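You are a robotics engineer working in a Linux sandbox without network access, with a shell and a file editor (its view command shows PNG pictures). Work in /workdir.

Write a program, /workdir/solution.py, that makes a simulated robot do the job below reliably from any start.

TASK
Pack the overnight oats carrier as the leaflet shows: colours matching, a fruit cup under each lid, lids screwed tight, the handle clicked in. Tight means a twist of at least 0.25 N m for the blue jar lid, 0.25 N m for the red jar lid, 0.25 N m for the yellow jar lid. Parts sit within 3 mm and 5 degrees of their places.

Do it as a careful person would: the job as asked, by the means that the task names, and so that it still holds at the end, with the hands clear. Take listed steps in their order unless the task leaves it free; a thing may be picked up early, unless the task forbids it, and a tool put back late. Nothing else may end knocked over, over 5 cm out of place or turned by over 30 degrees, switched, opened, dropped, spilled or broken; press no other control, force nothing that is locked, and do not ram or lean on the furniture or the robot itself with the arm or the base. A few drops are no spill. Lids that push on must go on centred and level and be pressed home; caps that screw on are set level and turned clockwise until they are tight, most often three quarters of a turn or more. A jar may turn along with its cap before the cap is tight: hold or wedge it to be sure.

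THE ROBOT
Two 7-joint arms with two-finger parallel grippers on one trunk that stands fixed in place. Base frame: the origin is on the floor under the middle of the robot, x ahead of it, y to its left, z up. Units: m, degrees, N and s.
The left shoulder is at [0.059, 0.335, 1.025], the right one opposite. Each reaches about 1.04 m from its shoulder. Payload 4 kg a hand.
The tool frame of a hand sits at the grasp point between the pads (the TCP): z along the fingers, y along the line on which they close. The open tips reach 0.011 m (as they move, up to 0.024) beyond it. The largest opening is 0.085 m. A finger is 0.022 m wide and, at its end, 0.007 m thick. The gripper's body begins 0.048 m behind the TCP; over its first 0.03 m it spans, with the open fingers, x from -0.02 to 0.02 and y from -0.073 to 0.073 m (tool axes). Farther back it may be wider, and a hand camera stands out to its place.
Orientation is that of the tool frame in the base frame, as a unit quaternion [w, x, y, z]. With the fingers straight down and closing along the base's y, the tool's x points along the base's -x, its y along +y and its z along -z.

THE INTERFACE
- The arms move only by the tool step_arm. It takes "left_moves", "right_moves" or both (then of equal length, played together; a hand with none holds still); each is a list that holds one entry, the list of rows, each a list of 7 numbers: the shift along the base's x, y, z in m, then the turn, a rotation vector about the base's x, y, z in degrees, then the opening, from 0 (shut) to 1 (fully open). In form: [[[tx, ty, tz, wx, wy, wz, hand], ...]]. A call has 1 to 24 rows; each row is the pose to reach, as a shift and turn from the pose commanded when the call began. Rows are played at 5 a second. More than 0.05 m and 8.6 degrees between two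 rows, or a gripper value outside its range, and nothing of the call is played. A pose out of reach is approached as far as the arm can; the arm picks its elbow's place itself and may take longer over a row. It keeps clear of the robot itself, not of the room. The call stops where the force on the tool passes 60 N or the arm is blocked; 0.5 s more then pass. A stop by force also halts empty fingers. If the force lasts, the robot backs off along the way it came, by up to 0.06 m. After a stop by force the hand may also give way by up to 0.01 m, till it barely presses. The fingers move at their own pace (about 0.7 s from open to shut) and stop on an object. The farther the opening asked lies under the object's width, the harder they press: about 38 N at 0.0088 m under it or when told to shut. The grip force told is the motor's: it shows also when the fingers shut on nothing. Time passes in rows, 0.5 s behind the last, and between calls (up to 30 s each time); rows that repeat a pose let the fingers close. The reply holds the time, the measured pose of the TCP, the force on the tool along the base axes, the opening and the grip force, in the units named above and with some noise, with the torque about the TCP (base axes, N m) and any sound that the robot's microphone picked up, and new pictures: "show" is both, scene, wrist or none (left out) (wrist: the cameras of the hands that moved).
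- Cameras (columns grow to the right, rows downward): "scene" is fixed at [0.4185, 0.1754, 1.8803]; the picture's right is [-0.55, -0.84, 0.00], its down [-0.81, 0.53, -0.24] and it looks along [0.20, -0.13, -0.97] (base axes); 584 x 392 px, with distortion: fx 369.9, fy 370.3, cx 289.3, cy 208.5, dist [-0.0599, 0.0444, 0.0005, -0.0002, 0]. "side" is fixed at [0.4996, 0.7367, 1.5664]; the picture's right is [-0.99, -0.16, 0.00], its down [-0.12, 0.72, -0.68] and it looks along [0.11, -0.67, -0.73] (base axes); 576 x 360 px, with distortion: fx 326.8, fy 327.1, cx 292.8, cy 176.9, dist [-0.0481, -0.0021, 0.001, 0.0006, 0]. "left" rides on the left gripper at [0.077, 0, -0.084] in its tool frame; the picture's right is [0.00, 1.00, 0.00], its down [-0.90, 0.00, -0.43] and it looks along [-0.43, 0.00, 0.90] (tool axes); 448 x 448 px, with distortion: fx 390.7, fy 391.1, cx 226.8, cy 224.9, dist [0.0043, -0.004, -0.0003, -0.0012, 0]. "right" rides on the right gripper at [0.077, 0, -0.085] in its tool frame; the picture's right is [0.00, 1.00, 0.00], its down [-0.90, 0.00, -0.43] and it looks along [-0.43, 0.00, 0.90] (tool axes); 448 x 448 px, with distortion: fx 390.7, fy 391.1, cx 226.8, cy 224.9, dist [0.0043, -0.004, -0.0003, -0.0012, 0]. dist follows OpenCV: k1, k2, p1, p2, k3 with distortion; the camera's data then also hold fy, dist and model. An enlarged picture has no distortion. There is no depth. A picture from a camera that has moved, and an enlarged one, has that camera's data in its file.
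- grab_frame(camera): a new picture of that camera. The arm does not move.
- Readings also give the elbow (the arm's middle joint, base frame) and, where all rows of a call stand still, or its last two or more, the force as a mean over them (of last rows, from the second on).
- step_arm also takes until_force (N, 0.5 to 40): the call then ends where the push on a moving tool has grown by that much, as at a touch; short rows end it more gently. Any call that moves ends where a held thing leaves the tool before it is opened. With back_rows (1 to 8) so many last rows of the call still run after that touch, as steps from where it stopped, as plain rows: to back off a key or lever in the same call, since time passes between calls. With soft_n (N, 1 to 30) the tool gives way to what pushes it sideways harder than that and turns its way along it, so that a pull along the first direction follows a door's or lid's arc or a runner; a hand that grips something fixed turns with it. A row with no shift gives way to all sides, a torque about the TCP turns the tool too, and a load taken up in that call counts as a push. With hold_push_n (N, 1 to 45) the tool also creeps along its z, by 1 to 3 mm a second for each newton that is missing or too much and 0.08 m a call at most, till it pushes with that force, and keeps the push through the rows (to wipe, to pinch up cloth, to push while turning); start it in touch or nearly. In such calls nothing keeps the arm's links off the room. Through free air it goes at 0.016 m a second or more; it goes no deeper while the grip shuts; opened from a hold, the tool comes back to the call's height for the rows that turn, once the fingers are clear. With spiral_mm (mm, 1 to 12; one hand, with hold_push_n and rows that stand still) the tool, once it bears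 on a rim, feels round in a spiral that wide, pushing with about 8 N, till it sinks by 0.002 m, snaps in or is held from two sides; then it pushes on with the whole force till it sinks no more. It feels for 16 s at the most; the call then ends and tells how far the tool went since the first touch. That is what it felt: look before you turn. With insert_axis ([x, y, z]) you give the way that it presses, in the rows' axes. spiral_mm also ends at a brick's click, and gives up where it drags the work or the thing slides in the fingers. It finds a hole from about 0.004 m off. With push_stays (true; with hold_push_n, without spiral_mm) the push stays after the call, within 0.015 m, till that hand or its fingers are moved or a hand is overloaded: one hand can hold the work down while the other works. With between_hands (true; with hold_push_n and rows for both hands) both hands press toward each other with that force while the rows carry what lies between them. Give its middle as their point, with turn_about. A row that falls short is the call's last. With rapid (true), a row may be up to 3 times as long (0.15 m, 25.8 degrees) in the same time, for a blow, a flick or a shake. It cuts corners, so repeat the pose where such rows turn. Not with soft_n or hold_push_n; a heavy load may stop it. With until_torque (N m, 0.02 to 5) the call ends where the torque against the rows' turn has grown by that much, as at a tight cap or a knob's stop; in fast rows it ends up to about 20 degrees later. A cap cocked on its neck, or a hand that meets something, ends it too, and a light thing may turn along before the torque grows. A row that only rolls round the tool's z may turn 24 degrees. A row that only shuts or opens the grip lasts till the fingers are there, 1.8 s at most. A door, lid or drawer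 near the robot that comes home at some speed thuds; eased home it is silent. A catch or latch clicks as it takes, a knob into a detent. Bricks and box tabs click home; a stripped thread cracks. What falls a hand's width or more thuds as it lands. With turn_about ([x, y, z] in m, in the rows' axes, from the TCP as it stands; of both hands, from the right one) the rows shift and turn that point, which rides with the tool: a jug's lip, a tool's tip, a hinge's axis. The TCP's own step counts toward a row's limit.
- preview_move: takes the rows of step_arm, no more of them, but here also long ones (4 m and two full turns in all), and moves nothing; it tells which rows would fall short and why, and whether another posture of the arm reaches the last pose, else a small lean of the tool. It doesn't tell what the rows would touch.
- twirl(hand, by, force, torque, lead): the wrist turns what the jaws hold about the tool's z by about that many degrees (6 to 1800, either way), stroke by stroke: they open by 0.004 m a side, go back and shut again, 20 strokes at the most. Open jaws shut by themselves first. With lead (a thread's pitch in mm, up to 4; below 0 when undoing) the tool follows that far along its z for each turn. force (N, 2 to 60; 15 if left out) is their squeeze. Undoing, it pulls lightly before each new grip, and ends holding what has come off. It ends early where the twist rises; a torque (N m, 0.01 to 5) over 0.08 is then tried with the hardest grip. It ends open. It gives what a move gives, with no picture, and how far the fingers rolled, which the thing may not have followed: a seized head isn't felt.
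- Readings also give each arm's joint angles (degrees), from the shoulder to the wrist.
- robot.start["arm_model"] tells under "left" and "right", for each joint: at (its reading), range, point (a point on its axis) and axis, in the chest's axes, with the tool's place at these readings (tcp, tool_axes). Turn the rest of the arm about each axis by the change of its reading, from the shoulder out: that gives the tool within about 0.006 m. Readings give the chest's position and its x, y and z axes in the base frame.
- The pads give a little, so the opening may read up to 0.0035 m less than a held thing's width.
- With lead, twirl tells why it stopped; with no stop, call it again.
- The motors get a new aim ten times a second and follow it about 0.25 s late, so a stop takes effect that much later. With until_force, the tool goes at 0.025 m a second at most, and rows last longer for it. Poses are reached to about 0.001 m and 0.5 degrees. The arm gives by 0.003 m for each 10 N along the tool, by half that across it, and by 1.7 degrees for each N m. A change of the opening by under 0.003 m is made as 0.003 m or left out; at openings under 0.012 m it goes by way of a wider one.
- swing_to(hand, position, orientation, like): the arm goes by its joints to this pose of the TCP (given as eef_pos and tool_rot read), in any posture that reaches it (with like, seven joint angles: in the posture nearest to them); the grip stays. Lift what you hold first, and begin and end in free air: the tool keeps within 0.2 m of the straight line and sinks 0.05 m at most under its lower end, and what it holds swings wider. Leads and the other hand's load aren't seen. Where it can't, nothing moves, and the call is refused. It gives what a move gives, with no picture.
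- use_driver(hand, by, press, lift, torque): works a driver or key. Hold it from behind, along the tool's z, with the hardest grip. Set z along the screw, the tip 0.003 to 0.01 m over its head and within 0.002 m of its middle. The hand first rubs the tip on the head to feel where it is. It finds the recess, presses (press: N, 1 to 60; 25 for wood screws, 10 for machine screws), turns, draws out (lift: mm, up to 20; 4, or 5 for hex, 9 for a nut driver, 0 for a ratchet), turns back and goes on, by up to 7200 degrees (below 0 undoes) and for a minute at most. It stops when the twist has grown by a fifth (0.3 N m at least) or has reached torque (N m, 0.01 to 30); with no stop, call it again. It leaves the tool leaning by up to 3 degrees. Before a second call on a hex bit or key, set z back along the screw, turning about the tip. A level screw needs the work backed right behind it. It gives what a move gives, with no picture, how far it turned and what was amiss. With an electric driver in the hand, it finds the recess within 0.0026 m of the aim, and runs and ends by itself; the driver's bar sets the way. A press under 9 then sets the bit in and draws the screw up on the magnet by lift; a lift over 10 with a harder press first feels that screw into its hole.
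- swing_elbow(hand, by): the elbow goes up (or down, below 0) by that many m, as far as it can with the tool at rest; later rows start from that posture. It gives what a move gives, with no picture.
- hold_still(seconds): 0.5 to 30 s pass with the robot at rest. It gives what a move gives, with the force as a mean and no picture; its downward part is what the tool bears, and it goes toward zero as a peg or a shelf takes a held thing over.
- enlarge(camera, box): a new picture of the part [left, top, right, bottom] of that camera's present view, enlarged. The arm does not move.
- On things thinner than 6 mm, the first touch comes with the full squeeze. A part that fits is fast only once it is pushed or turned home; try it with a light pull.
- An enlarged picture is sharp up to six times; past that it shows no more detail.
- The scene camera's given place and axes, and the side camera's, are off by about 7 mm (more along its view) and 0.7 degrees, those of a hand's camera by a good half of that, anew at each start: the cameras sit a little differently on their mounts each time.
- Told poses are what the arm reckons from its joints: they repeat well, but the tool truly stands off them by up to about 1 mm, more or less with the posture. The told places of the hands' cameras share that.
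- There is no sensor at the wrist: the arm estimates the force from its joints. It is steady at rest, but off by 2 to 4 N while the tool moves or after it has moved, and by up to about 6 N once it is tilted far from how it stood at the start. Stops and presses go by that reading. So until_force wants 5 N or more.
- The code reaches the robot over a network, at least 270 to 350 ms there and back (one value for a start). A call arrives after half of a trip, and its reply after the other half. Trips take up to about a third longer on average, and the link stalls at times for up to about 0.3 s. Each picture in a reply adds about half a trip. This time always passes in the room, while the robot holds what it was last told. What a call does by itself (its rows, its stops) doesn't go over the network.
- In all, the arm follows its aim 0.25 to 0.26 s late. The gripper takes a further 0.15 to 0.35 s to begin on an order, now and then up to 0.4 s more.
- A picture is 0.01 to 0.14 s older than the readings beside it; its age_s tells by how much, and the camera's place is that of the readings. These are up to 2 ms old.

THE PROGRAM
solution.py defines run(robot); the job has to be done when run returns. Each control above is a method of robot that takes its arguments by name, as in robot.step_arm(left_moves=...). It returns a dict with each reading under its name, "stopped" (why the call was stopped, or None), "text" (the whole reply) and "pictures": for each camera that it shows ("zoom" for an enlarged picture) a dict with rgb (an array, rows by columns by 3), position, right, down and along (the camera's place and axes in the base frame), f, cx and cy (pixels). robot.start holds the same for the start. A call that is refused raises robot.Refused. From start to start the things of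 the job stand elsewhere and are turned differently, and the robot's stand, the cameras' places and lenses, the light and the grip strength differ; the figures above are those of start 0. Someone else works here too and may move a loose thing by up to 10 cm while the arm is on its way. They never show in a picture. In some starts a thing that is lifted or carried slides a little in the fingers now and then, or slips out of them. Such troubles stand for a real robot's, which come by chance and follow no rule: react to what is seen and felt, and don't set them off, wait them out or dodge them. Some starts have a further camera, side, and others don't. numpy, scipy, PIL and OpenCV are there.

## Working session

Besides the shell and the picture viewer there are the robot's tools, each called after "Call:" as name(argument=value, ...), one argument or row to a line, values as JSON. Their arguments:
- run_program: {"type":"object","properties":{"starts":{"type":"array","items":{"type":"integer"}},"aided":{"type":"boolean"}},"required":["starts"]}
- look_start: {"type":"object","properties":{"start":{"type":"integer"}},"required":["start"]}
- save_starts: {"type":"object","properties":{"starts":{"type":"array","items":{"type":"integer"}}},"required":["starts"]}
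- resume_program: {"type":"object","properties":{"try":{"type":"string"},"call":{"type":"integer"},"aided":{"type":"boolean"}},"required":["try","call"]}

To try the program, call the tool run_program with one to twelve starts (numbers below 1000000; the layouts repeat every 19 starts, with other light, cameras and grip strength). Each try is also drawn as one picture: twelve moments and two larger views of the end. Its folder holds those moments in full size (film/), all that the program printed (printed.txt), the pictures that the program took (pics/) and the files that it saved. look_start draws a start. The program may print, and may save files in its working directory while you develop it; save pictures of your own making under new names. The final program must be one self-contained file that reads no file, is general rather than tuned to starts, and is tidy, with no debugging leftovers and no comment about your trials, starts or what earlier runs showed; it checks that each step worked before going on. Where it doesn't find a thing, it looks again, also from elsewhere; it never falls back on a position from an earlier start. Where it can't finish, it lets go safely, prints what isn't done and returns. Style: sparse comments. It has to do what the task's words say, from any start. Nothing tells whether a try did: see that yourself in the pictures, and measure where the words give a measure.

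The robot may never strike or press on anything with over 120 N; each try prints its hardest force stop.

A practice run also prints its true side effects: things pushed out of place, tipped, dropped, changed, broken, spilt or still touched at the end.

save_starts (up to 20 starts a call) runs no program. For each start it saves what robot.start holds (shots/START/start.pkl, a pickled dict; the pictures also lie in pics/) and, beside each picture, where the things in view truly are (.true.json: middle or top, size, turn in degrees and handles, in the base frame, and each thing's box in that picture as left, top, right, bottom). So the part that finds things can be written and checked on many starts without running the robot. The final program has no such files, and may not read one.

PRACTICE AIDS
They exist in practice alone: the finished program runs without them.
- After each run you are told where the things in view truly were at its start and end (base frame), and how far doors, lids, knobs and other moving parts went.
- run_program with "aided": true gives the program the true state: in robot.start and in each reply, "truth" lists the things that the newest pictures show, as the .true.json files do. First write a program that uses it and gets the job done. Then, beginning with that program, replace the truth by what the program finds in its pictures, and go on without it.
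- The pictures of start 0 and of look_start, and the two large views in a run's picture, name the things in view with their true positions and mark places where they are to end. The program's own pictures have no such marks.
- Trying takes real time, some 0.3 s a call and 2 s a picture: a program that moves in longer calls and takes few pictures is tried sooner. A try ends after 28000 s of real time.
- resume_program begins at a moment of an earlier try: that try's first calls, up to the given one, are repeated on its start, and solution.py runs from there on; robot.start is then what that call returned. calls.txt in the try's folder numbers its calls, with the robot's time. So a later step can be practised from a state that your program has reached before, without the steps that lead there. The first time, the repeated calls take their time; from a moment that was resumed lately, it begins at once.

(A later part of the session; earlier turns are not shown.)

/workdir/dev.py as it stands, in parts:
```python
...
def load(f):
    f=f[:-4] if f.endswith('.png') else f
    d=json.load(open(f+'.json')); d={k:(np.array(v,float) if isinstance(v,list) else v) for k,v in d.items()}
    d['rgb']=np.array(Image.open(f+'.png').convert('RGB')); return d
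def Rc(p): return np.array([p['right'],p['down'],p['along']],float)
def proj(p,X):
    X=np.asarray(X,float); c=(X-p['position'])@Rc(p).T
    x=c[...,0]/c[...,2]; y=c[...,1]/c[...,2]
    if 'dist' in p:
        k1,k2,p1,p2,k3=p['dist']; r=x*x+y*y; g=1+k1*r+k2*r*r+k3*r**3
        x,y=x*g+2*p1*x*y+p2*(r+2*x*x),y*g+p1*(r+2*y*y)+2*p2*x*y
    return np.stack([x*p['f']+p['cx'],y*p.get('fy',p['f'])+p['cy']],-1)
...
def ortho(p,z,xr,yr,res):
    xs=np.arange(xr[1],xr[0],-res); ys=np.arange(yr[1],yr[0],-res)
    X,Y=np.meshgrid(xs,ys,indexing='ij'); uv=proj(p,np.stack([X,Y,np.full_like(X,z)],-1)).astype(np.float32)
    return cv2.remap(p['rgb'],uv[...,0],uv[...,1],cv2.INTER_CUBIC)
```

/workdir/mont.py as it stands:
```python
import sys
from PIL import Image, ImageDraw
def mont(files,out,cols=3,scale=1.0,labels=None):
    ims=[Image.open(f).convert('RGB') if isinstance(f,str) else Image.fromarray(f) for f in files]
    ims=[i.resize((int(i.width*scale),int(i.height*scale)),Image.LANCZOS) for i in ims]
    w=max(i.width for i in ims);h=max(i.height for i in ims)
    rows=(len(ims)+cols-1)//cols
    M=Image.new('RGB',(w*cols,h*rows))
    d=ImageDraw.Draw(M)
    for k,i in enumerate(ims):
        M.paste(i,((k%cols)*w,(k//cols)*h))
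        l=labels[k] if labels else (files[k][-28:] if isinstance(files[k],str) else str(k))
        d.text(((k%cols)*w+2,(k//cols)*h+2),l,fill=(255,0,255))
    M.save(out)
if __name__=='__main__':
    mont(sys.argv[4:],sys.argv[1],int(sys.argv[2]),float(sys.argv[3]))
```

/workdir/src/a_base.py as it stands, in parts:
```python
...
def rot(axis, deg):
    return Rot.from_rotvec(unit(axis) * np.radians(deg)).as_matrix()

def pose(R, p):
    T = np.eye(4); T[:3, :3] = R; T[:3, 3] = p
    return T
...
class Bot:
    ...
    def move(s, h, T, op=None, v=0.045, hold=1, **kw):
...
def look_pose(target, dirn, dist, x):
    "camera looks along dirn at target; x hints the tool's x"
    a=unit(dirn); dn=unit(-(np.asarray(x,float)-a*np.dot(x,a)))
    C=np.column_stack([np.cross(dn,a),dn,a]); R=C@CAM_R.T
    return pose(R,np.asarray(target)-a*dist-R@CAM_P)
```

View /workdir/v/a.png

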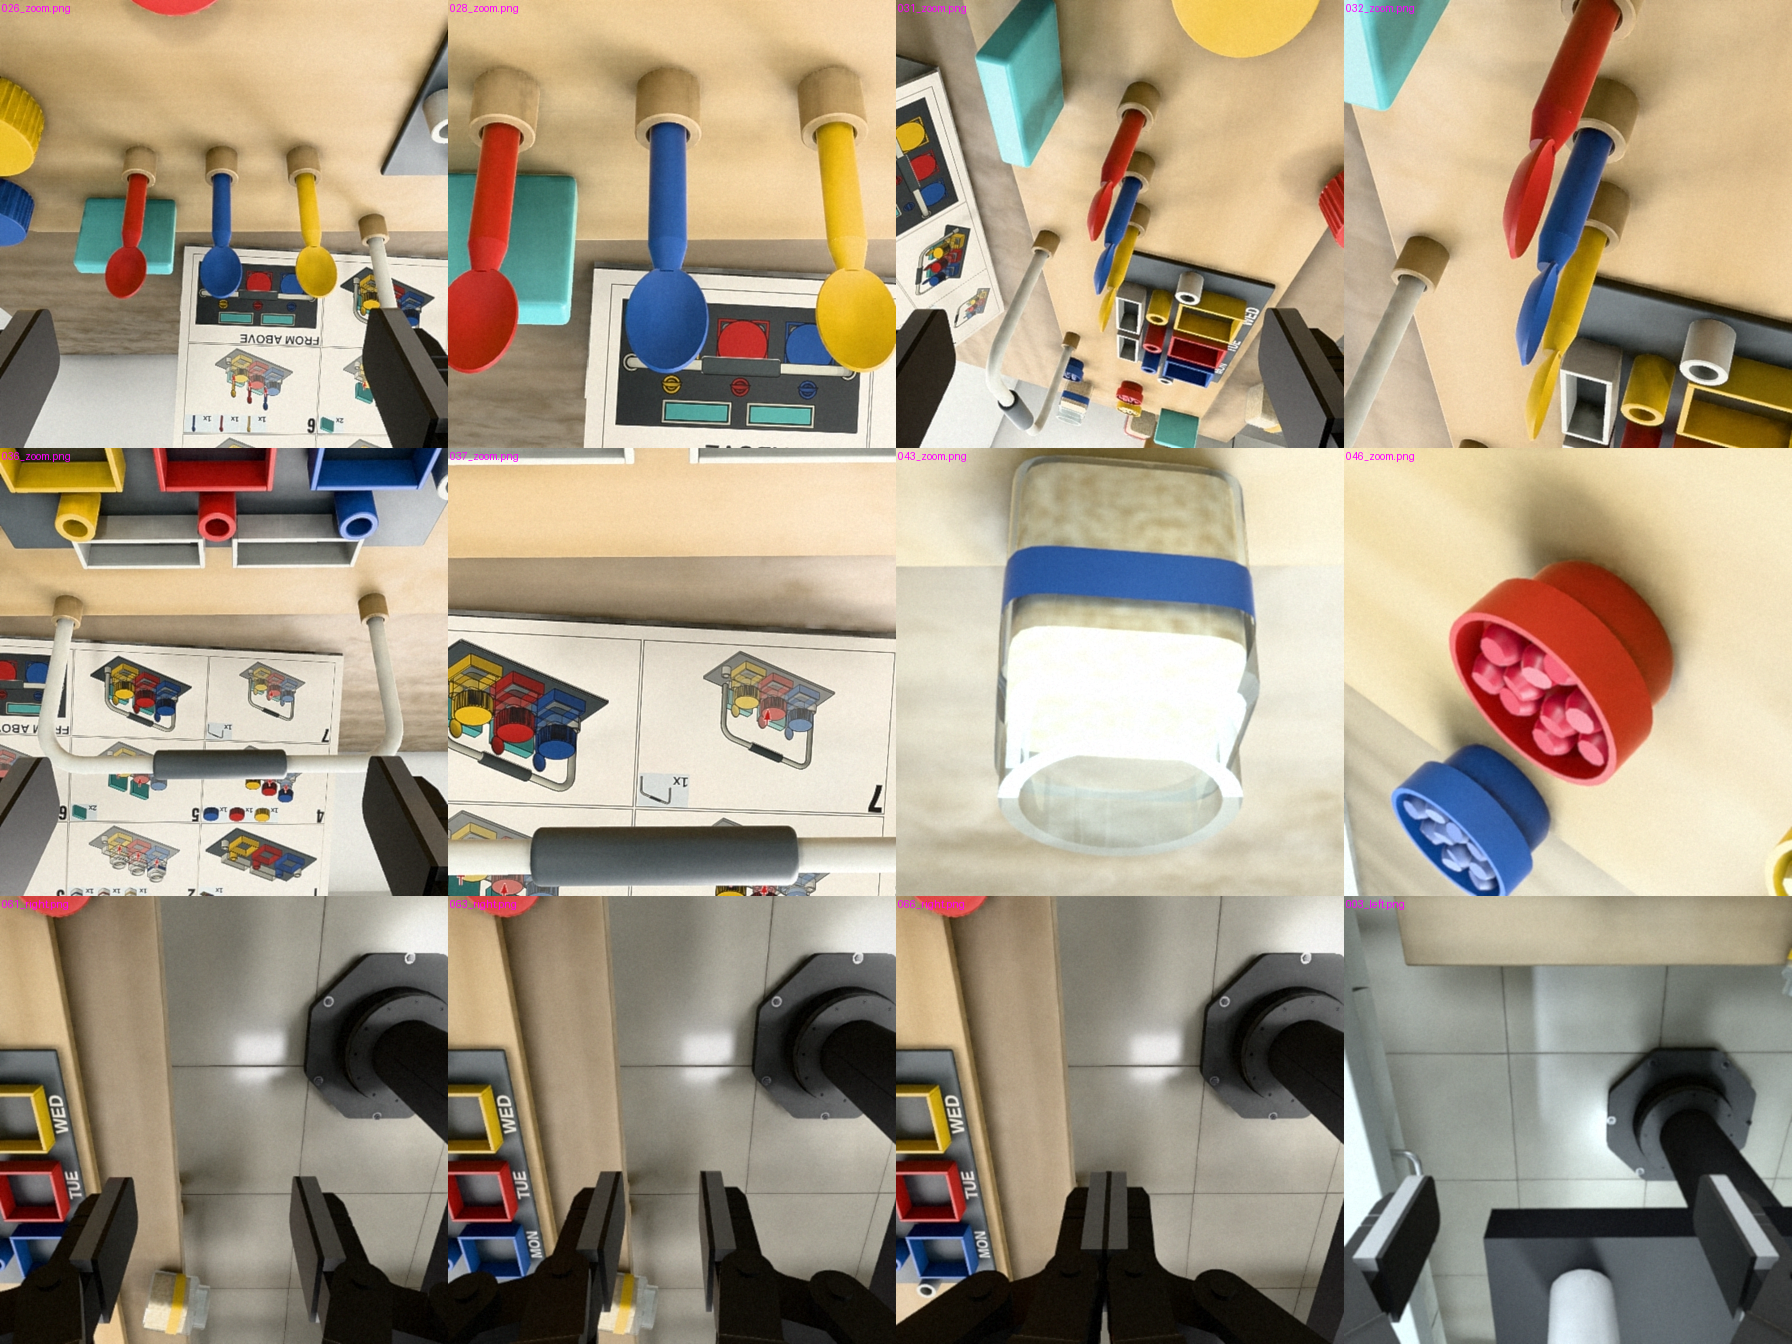

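```bash
cd /workdir; cat src/a_base.py > solution.py; cat >> solution.py <<'E'
import time,pickle
def ori(yaw,tilt=0,az=0):
    return rot([np.sin(np.radians(az)),-np.cos(np.radians(az)),0],tilt)@rot([0,0,1],yaw)@np.diag([1.,-1,-1])
def run(robot):
    b=Bot(robot); t0=time.time(); log=[]
    def rep(h,n,T=None):
        e='' if T is None else (np.round((b.T(h)[:3,3]-T[:3,3])*1000,1),round(float(np.degrees(Rot.from_matrix(b.T(h)[:3,:3].T@T[:3,:3]).magnitude())),2))
        print(n,round(time.time()-t0,1),b.last['time'],b.last['stopped'],b.last[h+'_joint angles'],b.last[h+'_elbow'],*e,b.last[h+'_ft_force'])
        log.append((h,{k:v for k,v in b.last.items() if k not in('pictures','truth')}))
    def go(h,p,yaw,tilt=0,az=0):
        T=pose(ori(yaw,tilt,az),p); b.move(h,T); rep(h,f'{h[0]} {p} {yaw} {tilt} {az}',T)
    r=robot.preview_move(left_moves=[[[0,0,0,0,0,90,1],[0.4,0,0,0,0,90,1]]]); print(r['text'],r.keys())
    r=robot.preview_move(left_moves=[[[0,0,0,0,0,-90,1]]]); print(r['text'])
    go('left',[.45,.3,1.0],-90); go('left',[.45,.3,1.0],0)
    go('right',[.45,-.3,1.0],90); go('right',[.45,-.3,1.0],0)
    print(b.last['text'])
    # gripper seen by the other hand
    go('right',[.45,-.25,1.0],0)
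    T=look_pose([.45,-.25,1.09],[0,-1,-.15],.42,[0,0,1]); b.move('left',T); rep('left','look',T)
    for yaw,ops in ((0,[1]),(90,[1,.68,.25]),(150,[1])):
        go('right',[.45,-.25,1.0],yaw)
        for op in ops:
            b.move('right',b.T('right'),op=op,hold=5); rep('right',f'op {op} {b.last["right_finger_gap"]}')
            robot.enlarge(camera='left',box=[80,80,368,368]); print(b.last['right_eef_pos'],b.last['right_tool_rot'])
    b.op['right']=1
    go('right',[.35,-.5,1.05],0)
    go('left',[.45,.3,1.0],0)
    for a in [([.64,.1,.97],0),([.64,0,.97],0,20,0),([.64,-.13,.97],0,25,0),([.8,.3,.97],0,25,0),([.85,.3,.97],0,45,0),([.8,.3,.97],0,65,0),([.55,.3,.97],0,45,0),([.55,.3,.97],0,70,0),([.55,.3,.97],0),([.5,.3,.97],0,30,180),
              ([.55,.3,.97],90,45,90),([.55,.3,.97],0),([.55,.2,.97],-90,45,-90),([.55,.1,.97],-90,70,-90),([.71,0,.97],-90,35,-90),([.6,.3,.97],-120),([.6,.3,.97],0),([.6,.3,.97],120),([.5,.3,.97],150,45,150),([.45,.3,1.0],0)]:
        go('left',*a)
    pickle.dump(log,open('log.pkl','wb'))
E
```

```text
(no output)
```

Call:
run_program(
  starts=[0],
)

```text
start 0: the program ran to its end; ended at 111 s after 43 calls; force stops 0; side effects: none; picture: runs/005_start0/film.png
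truly, at the start (base frame, m): blue oats jar middle [0.807, 0.309, 0.789], turned 173.0 degrees; blueberry cup middle [0.811, 0.194, 0.767], turned -117.0 degrees; blue picnic spoon middle [0.715, -0.3, 0.806], turned -90.0 degrees; red oats jar middle [0.69, 0.454, 0.765], turned -105.0 degrees; raspberry cup middle [0.71, 0.23, 0.767], turned -90.0 degrees; red picnic spoon middle [0.715, -0.355, 0.806], turned -90.0 degrees; yellow oats jar middle [0.506, 0.115, 0.765], turned -170.0 degrees; banana cup middle [0.71, 0.31, 0.767], turned -90.0 degrees; yellow picnic spoon middle [0.715, -0.245, 0.806], turned -90.0 degrees; ice pack middle [0.773, -0.372, 0.783], turned -93.0 degrees; ice pack middle [0.619, 0.32, 0.783], turned 10.0 degrees; blue jar lid middle [0.763, -0.477, 0.768], turned -92.0 degrees; red jar lid middle [0.568, -0.317, 0.764], turned 73.0 degrees; yellow jar lid middle [0.671, -0.436, 0.768], turned 120.0 degrees; carry handle middle [0.8, -0.05, 0.826], turned -90.0 degrees; jar carrier middle [0.661, -0.05, 0.771], turned -90.0 degrees
truly, at the end (base frame, m): blue oats jar middle [0.807, 0.309, 0.789], turned 173.0 degrees; blueberry cup middle [0.811, 0.194, 0.767], turned -117.0 degrees; blue picnic spoon middle [0.715, -0.3, 0.806], turned -90.0 degrees; red oats jar middle [0.69, 0.454, 0.765], turned -105.0 degrees; raspberry cup middle [0.71, 0.23, 0.767], turned -90.0 degrees; red picnic spoon middle [0.715, -0.355, 0.806], turned -90.0 degrees; yellow oats jar middle [0.506, 0.115, 0.765], turned -170.0 degrees; banana cup middle [0.71, 0.31, 0.767], turned -90.0 degrees; yellow picnic spoon middle [0.715, -0.245, 0.806], turned -90.0 degrees; ice pack middle [0.773, -0.372, 0.783], turned -93.0 degrees; ice pack middle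 [0.619, 0.32, 0.783], turned 10.0 degrees; blue jar lid middle [0.763, -0.477, 0.768], turned -92.0 degrees; red jar lid middle [0.568, -0.317, 0.764], turned 73.0 degrees; yellow jar lid middle [0.671, -0.436, 0.768], turned 120.0 degrees; carry handle middle [0.8, -0.05, 0.826], turned -90.0 degrees
3.0, 2.1, -2.1]
l [0.85, 0.3, 0.97] 0 45 0 69.9 65.7 None [4.0, 43.6, 2.0, 73.0, 2.9, 18.4, -5.5] [0.3498, 0.3151, 1.3291] [-0.1 -0.9  0.3] 0.18 [-2.7, 0.6, -0.9]
l [0.8, 0.3, 0.97] 0 65 0 71.4 67.8 None [9.2, 39.7, 8.7, 103.0, 0.9, -27.5, -6.9] [0.3269, 0.293, 1.3481] [0.2 0.1 0.2] 0.41 [-2.3, 1.3, -2.1]
l [0.55, 0.3, 0.97] 0 45 0 73.1 70.1 None [21.1, 11.2, 17.2, 131.8, -6.1, -7.3, 0.8] [0.14, 0.3049, 1.4369] [ 0.2  0.  -1.1] 0.26 [-1.8, 1.0, -1.3]
l [0.55, 0.3, 0.97] 0 70 0 75.1 72.5 None [-9.7, 20.8, -21.1, 144.9, -16.6, -47.8, 12.9] [0.2039, 0.361, 1.4189] [0.6 0.3 0.6] 8.82 [-2.6, 1.2, -1.4]
l [0.55, 0.3, 0.97] 0 0 0 79.6 78.7 None [-34.0, 56.9, -87.9, 82.0, -122.9, -92.7, 132.0] [0.3429, 0.535, 1.2601] [ 0.1  0.2 -0.1] 0.26 [-3.2, -0.6, 0.4]
l [0.5, 0.3, 0.97] 0 30 180 81.4 80.6 None [-22.5, 61.8, -73.4, 60.6, -140.6, -115.2, 141.7] [0.3959, 0.4799, 1.2291] [-0.5  0.7  0.5] 0.26 [-2.0, -0.6, 0.7]
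l [0.55, 0.3, 0.97] 90 45 90 84.5 84.5 None [7.0, 47.1, -38.3, 77.3, -121.6, -101.3, 37.6] [0.3641, 0.299, 1.3141] [ 0.1 -0.1 -0.3] 0.48 [-1.8, -0.8, -0.1]
l [0.55, 0.3, 0.97] 0 0 0 87.5 88.2 None [-33.3, 49.6, -76.5, 82.0, -132.0, -85.1, 138.5] [0.319, 0.5129, 1.302] [-0.2  0.3  0.2] 0.34 [-1.3, 0.6, -0.9]
l [0.55, 0.2, 0.97] -90 45 -90 90.1 91.6 None [-25.5, 100.2, -149.9, 96.0, -90.2, -117.3, 175.4] [0.4271, 0.5241, 0.9531] [-0.4 30.   0. ] 29.13 [-1.1, 2.6, -2.2]
l [0.55, 0.1, 0.97] -90 70 -90 91.1 92.7 None [-25.4, 100.3, -149.9, 95.7, -90.3, -117.1, 175.4] [0.4271, 0.5241, 0.9531] [  0.  128.7  -0.2] 44.43 [-1.8, 2.0, -1.0]
l [0.71, 0, 0.97] -90 35 -90 92.0 93.7 None [-25.3, 100.3, -149.7, 95.7, -90.3, -117.0, 175.3] [0.427, 0.5229, 0.9532] [-159.9  227.    -0.4] 27.32 [-2.0, 2.1, -1.2]
l [0.6, 0.3, 0.97] -120 0 0 93.0 94.8 None [-25.4, 100.3, -149.8, 95.9, -90.4, -117.0, 175.2] [0.4272, 0.5241, 0.953] [-50.8 -72.1  -0.2] 66.78 [-1.6, 2.3, -0.6]
l [0.6, 0.3, 0.97] 0 0 0 95.3 97.7 None [-27.8, 68.0, -99.8, 70.5, -108.4, -105.8, 132.7] [0.3969, 0.522, 1.1879] [-0.3 -0.7  0.7] 0.16 [-2.5, 0.0, 0.0]
l [0.6, 0.3, 0.97] 120 0 0 99.0 102.0 None [-28.2, 55.6, -77.7, 70.7, -126.3, -91.0, 21.2] [0.358, 0.502, 1.2669] [ 0.3 -0.2 -0.4] 0.3 [-1.8, 0.2, 0.3]
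l [0.5, 0.3, 0.97] 150 45 150 101.5 105.2 None [13.5, 54.2, 2.7, 51.0, -167.4, -117.5, 20.7] [0.3931, 0.2561, 1.271] [0.3 0.1 0. ] 0.25 [-1.7, -1.9, -1.1]
l [0.45, 0.3, 1.0] 0 0 0 106.0 110.4 None [-30.7, 19.9, -46.8, 98.2, -164.7, -68.4, 159.7] [0.1761, 0.4072, 1.4221] [-0.2  0.1 -0.7] 0.34 [-2.2, -0.2, -0.5]
```

```bash
cd /workdir; head -55 runs/005_start0/printed.txt | cut -c1-330; python3 mont.py v/a.png 3 1.3 runs/005_start0/pics/*zoom.png
```

```text
left hand would fall short: row 2 (row 2: joint 4 at its end (1 is at the shoulder); short by 0.149 m and 0.0 degrees; no clear posture reaches the last pose from here) dict_keys(['stopped', 'text', 'left hand would fall short', 'pictures'])
left hand would fall short: row 1 (row 1: joint 6, 7 at its end (1 is at the shoulder); short by 0.002 m and 19.0 degrees; another posture of the arm reaches the last pose)
l [0.45, 0.3, 1.0] -90 0 0 6.1 4.1 None [-5.4, 14.7, -12.2, 98.7, 3.4, 67.0, 82.2] [0.165, 0.3451, 1.4322] [ 0.  -0.2 -0.5] 0.16 [0.3, -0.3, 0.0]
l [0.45, 0.3, 1.0] 0 0 0 9.9 7.5 None [5.7, 14.1, 1.9, 98.9, -0.5, 67.2, -3.5] [0.1629, 0.325, 1.4332] [0.  0.1 0.3] 0.34 [-2.1, -1.4, -0.2]
r [0.45, -0.3, 1.0] 90 0 0 15.0 11.0 None [-4.1, 14.6, -10.5, 98.7, 2.8, 67.1, 83.1] [0.164, -0.3431, 1.4319] [-0.5  0.1  0.4] 0.2 [1.2, -0.5, 0.5]
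r [0.45, -0.3, 1.0] 0 0 0 18.8 14.5 None [7.3, 14.1, 3.6, 99.1, -0.8, 66.9, -3.6] [0.162, -0.322, 1.433] [ 0.9  0.1 -0.4] 0.32 [1.4, 0.6, 0.3]
time: 14.5
left_eef_pos: [0.4501, 0.3001, 1.0002]
left_tool_rot: [-0.001, 1.0, -0.002, -0.002]
left_ft_force: [-2.2, -1.5, 0.3]
left_ft_torque: [0.26, -0.27, 0.05]
left_finger_gap: 0.0853
left_finger_force: 0.0
left_joint angles: [5.7, 14.1, 1.9, 98.9, -0.4, 67.2, -3.4]
left_elbow: [0.1629, 0.325, 1.4332]
right_eef_pos: [0.4509, -0.2999, 0.9996]
right_tool_rot: [0.002, 1.0, -0.002, 0.0]
right_ft_force: [1.4, 0.6, 0.3]
right_ft_torque: [-0.06, 0.21, 0.09]
right_finger_gap: 0.0853
right_finger_force: 0.0
right_joint angles: [7.3, 14.1, 3.6, 99.1, -0.8, 66.9, -3.6]
right_elbow: [0.162, -0.322, 1.433]
right joints allow a turn about the tool's z of: [180.0, -190.0]
chest position: [-0.0, 0.0, 1.0248]
chest axes: [[1.0, 0.0, 0.0], [0.0, 1.0, 0.0], [0.0, 0.0, 1.0]]
r [0.45, -0.25, 1.0] 0 0 0 21.6 16.0 None [12.7, 14.8, 1.4, 98.0, -0.3, 67.1, -10.9] [0.1659, -0.312, 1.4309] [-0.6  0.4 -0.3] 0.36 [0.9, -1.1, 0.3]
look 28.4 20.8 None [-28.3, 53.8, -35.2, 116.8, -82.0, 81.5, 161.9] [0.3541, 0.4949, 1.2761] [-0.6 -0.  -0.3] 0.4 [-0.7, 0.0, -1.1]
r [0.45, -0.25, 1.0] 0 0 0 29.8 22.1 None [12.7, 14.8, 1.5, 98.1, -0.4, 67.1, -11.3] [0.166, -0.312, 1.432] [-0.4 -0.1  0.1] 0.34 [0.0, -0.7, 0.3]
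op 1 0.0853 31.6 24.2 None [12.6, 14.8, 1.5, 98.1, -0.4, 67.1, -11.2] [0.166, -0.312, 1.432] [0.0, -0.7, 0.2]
[0.4496, -0.2501, 1.0001] [0.0, 1.0, -0.002, 0.0]
r [0.45, -0.25, 1.0] 90 0 0 35.7 28.2 None [0.6, 15.8, -14.1, 97.4, 4.3, 67.4, 74.5] [0.1729, -0.3339, 1.4298] [ 0.4 -0.4 -0.3] 0.36 [1.1, -0.2, 0.4]
op 1 0.0853 37.6 30.3 None [0.6, 15.8, -14.0, 97.4, 4.3, 67.4, 74.5] [0.1729, -0.3339, 1.4298] [1.1, -0.2, 0.4]
[0.4503, -0.2503, 0.9997] [0.001, 0.705, 0.709, -0.001]
op 0.68 0.0583 41.2 33.4 None [0.6, 15.8, -14.0, 97.4, 4.3, 67.4, 74.5] [0.1729, -0.3339, 1.4298] [1.0, -0.2, 0.4]
[0.4503, -0.2503, 0.9997] [0.001, 0.705, 0.709, -0.001]
op 0.25 0.0213 44.5 36.6 None [0.6, 15.8, -14.0, 97.4, 4.3, 67.4, 74.5] [0.1729, -0.3339, 1.4298] [1.0, -0.2, 0.5]
[0.4503, -0.2503, 0.9997] [0.001, 0.705, 0.709, -0.001]
r [0.45, -0.25, 1.0] 150 0 0 49.4 39.9 None [-7.8, 16.9, -25.3, 97.2, 7.8, 67.6, 130.5] [0.178, -0.3523, 1.4278] [ 0.   0.  -0.6] 0.17 [1.2, -0.6, 0.8]
op 1 0.0853 51.8 42.8 None [-7.8, 16.9, -25.3, 97.1, 7.8, 67.7, 130.4] [0.178, -0.3523, 1.4278] [0.5, -0.6, 0.8]
[0.4501, -0.2494, 1.0002] [0.001, 0.26, 0.966, -0.001]
r [0.35, -0.5, 1.05] 0 0 0 56.2 48.2 None [-25.7, 4.2, 5.8, 101.4, -0.8, 74.1, 31.7] [0.086, -0.3488, 1.4439] [-0.1 -0.3  0.1] 0.38 [0.5, -0.2, 1.1]
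l [0.45, 0.3, 1.0] 0 0 0 60.1 52.9 None [6.8, 14.1, 3.5, 98.9, -1.2, 67.1, -3.1] [0.163, 0.3231, 1.4332] [ 1.  -0.7  0.7] 0.43 [-1.7, 0.6, -0.5]
l [0.64, 0.1, 0.97] 0 0 0 62.1 55.5 None [22.1, 47.6, 1.7, 47.7, -1.2, 84.8, -20.8] [0.3502, 0.2179, 1.308] [-0.3  0.3 -0.4] 0.11 [-0.4, 1.9, -2.4]
l [0.64, 0, 0.97] 0 20 0 64.0 58.0 None [38.4, 40.5, 7.2, 65.2, 7.7, 57.8, -36.6] [0.2781, 0.164, 1.3441] [0.3 1.1 0. ] 0.38 [-1.8, 1.8, -1.9]
l [0.64, -0.13, 0.97] 0 25 0 65.5 59.9 None [49.1, 52.0, 10.1, 44.3, 10.0, 66.4, -46.7] [0.2821, 0.0831, 1.283] [ 0.  -1.1 -0.2] 0.21 [-3.0, 0.1, -0.9]
l [0.8, 0.3, 0.97] 0 25 0 68.4 63.9 None [2.7, 46.0, 0.0, 56.0, 1.5, 53.2, -3.4] [0.3631, 0.3209, 1.3169] [-0.7 -0.1  0.4] 0.18 [-3.0, 2.1, -2.1]
l [0.85, 0.3, 0.97] 0 45 0 69.9 65.7 None [4.0, 43.6, 2.0, 73.0, 2.9, 18.4, -5.5] [0.3498, 0.3151, 1.3291] [-0.1 -0.9  0.3] 0.18 [-2.7, 0.6, -0.9]
l [0.8, 0.3, 0.97] 0 65 0 71.4 67.8 None [9.2, 39.7, 8.7, 103.0, 0.9, -27.5, -6.9] [0.3269, 0.293, 1.3481] [0.2 0.1 0.2] 0.41 [-2.3, 1.3, -2.1]
l [0.55, 0.3, 0.97] 0 45 0 73.1 70.1 None [21.1, 11.2, 17.2, 131.8, -6.1, -7.3, 0.8] [0.14, 0.3049, 1.4369] [ 0.2  0.  -1.1] 0.26 [-1.8, 1.0, -1.3]
l [0.55, 0.3, 0.97] 0 70 0 75.1 72.5 None [-9.7, 20.8, -21.1, 144.9, -16.6, -47.8, 12.9] [0.2039, 0.361, 1.4189] [0.6 0.3 0.6] 8.82 [-2.6, 1.2, -1.4]
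l [0.55, 0.3, 0.97] 0 0 0 79.6 78.7 None [-34.0, 56.9, -87.9, 82.0, -122.9, -92.7, 132.0] [0.3429, 0.535, 1.2601] [ 0.1  0.2 -0.1] 0.26 [-3.2, -0.6, 0.4]
l [0.5, 0.3, 0.97] 0 30 180 81.4 80.6 None [-22.5, 61.8, -73.4, 60.6, -140.6, -115.2, 141.7] [0.3959, 0.4799, 1.2291] [-0.5  0.7  0.5] 0.26 [-2.0, -0.6, 0.7]
l [0.55, 0.3, 0.97] 90 45 90 84.5 84.5 None [7.0, 47.1, -38.3, 77.3, -121.6, -101.3, 37.6] [0.3641, 0.299, 1.3141] [ 0.1 -0.1 -0.3] 0.48 [-1.8, -0.8, -0.1]
l [0.55, 0.3, 0.97] 0 0 0 87.5 88.2 None [-33.3, 49.6, -76.5, 82.0, -132.0, -85.1, 138.5] [0.319, 0.5129, 1.302] [-0.2  0.3  0.2] 0.34 [-1.3, 0.6, -0.9]
```

View /workdir/v/a.png

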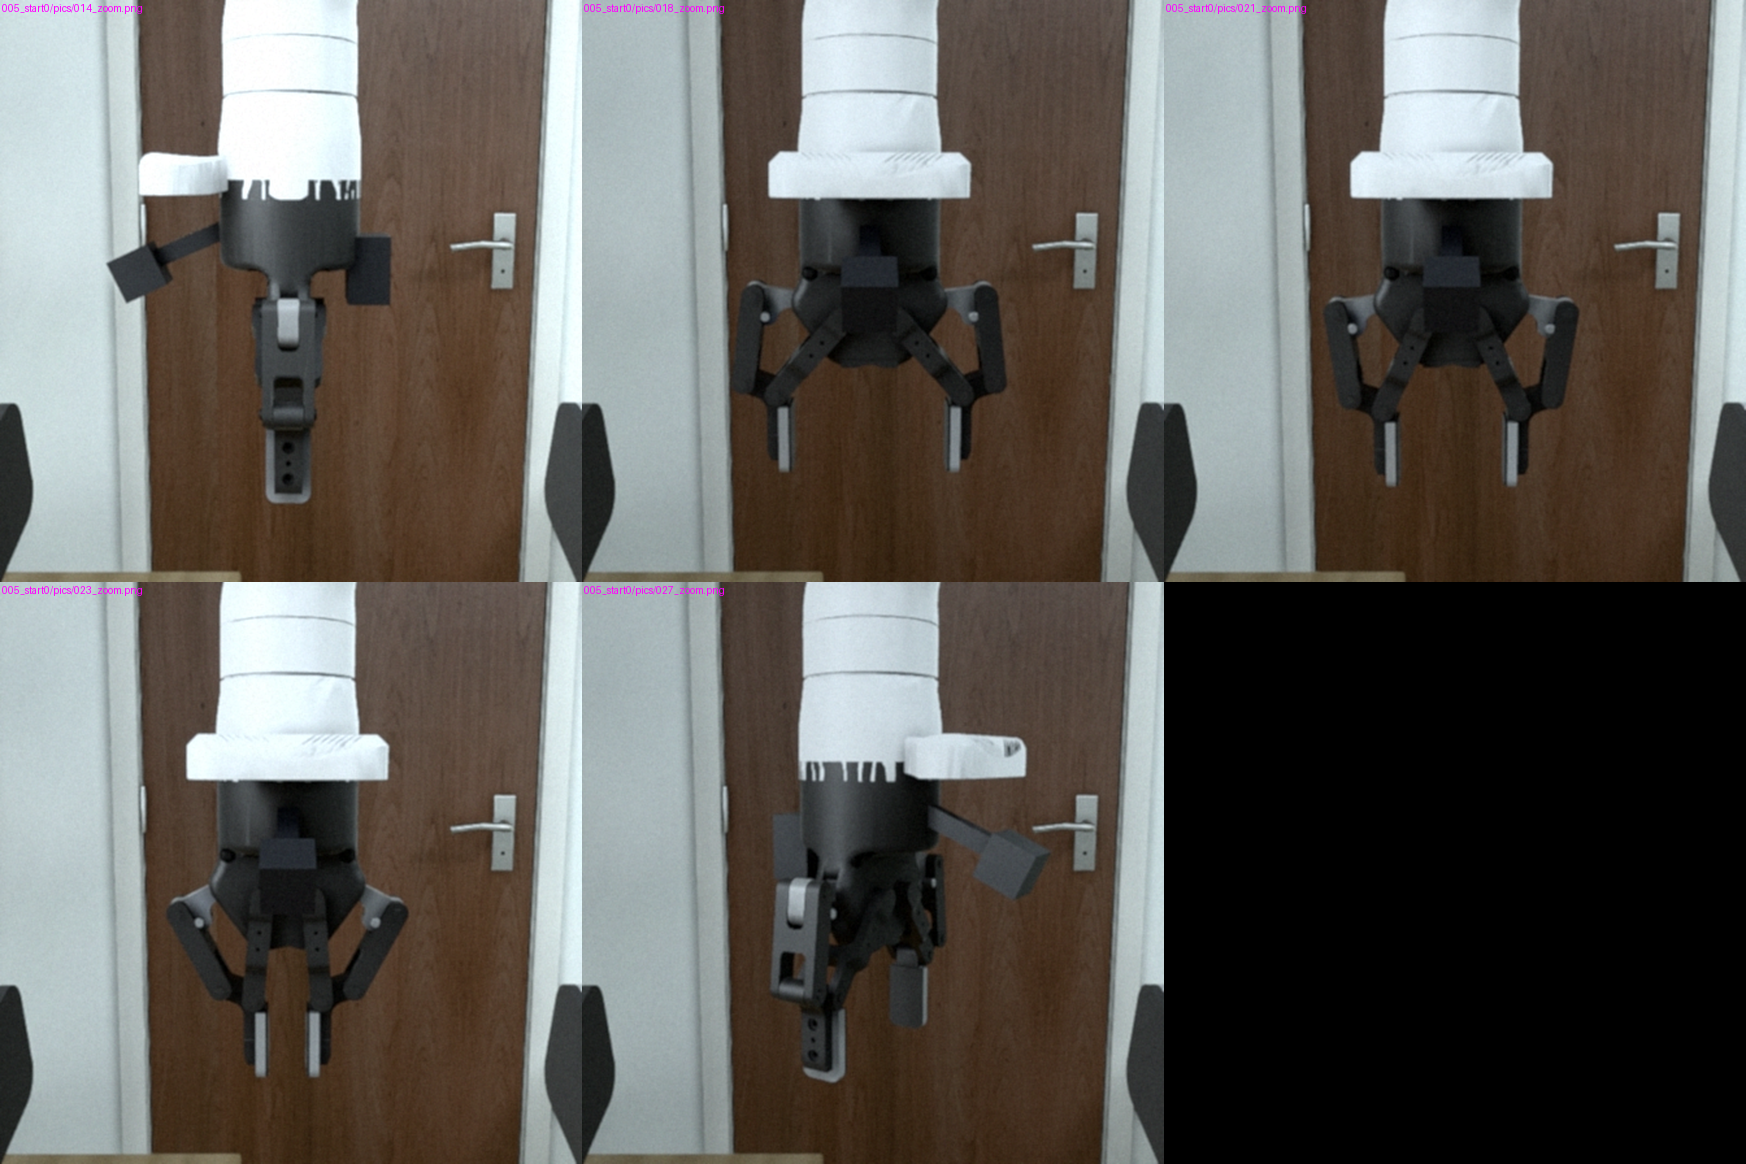

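```bash
cd /workdir; python3 - <<'E'
from dev import *
ims=[]
for n in ('014','018','021','023'):
    p=load(f'runs/005_start0/pics/{n}_zoom')
    res=0.0004
    xs=np.arange(.11,-.11,-res); zs=np.arange(.2,-.04,-res)
    Z,X=np.meshgrid(zs,xs,indexing='ij')
    uv=proj(p,np.stack([.45+X,np.full_like(X,-.25),1.0+Z],-1)).astype(np.float32)
    im=cv2.remap(p['rgb'],uv[...,0],uv[...,1],cv2.INTER_CUBIC)
    im=(255*(im/255.)**.55).astype(np.uint8)
    for z in np.arange(-.04,.2,.02):
        v=int((.2-z)/res); im[min(v,599),::3]=(255,0,0); cv2.putText(im,f'{z*1000:.0f}',(0,v),0,.4,(255,0,0))
    for x in np.arange(-.1,.11,.02):
        u=int((.11-x)/res); im[::3,u]=(255,0,0); cv2.putText(im,f'{x*1000:.0f}',(u,12),0,.4,(255,0,0))
    ims.append(im)
mont(ims,'v/a.png',2,1.2)
E
```

```text
(no output)
```

View /workdir/v/a.png

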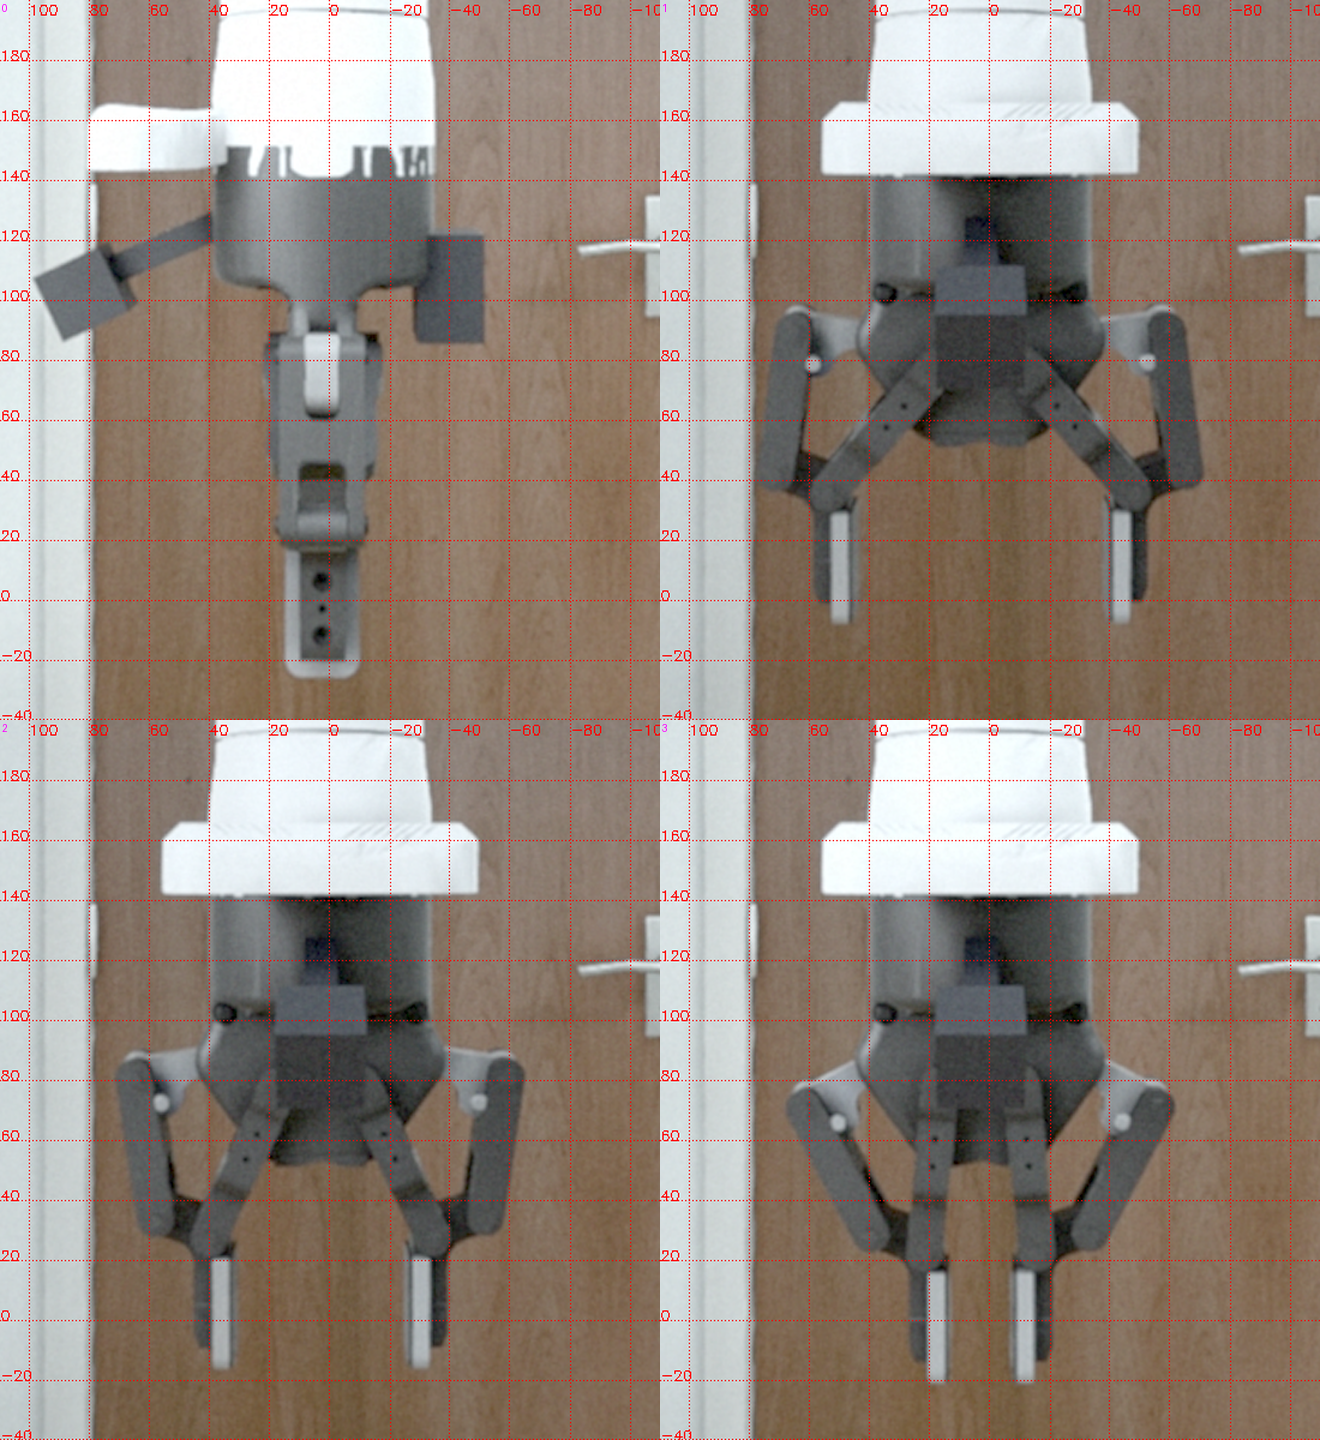

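```bash
cd /workdir
python3 - <<'E'
from dev import *
import pickle
from scipy.spatial.transform import Rotation as Rot
for h in('left','right'):
    P=[];Rs=[]
    for s in range(39):
        d=pickle.load(open(f'shots/{s}/start.pkl','rb')); p=d['pictures'][h]; m=d['arm_model'][h]
        R=np.array(m['tool_axes']).T; t=np.array(m['tcp'])+d['chest position']
        P.append(R.T@(p['position']-t)); Rs.append(R.T@Rc(p).T)
    print(h,np.mean(P,0).round(5),np.std(P,0).round(5),np.mean(Rs,0).round(4),np.std(Rs,0).max())
ims=[]
for n,z in (('007',.778),('008',.778),('013',.778),('014',.778)):
    p=load(f'runs/004_start0/pics/{n}_zoom'); res=.0002
    y1=.1 if n in('007','013') else -.04
    im=ortho(p,z,(.58,.74),(y1-.16,y1),res).copy()
    for x in np.arange(.58,.74,.01):
        v=int((.74-x)/res); im[min(v,699),::4]=(0,255,0); cv2.putText(im,f'{(x-.661)*1000:.0f}',(0,v),0,.4,(255,0,0))
    for y in np.arange(y1-.15,y1,.01):
        u=int((y1-y)/res); im[::4,u]=(0,255,0); cv2.putText(im,f'{(y+.05)*1000:.0f}',(u,24),0,.4,(255,0,0))
    ims.append(im)
mont(ims,'v/a.png',2)
E
```

```text
left [ 7.674e-02 -3.000e-05 -8.512e-02] [0.00034 0.00027 0.00053] [[-1.000e-04 -9.026e-01 -4.305e-01]
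 [ 1.000e+00 -1.000e-04 -0.000e+00]
 [-0.000e+00 -4.305e-01  9.026e-01]] 0.0009574987503867783
right [ 0.07681  0.00026 -0.08482] [0.00062 0.00058 0.0003 ] [[-1.000e-04 -9.026e-01 -4.306e-01]
 [ 1.000e+00 -1.000e-04 -0.000e+00]
 [-0.000e+00 -4.306e-01  9.026e-01]] 0.0009458038736461573
```

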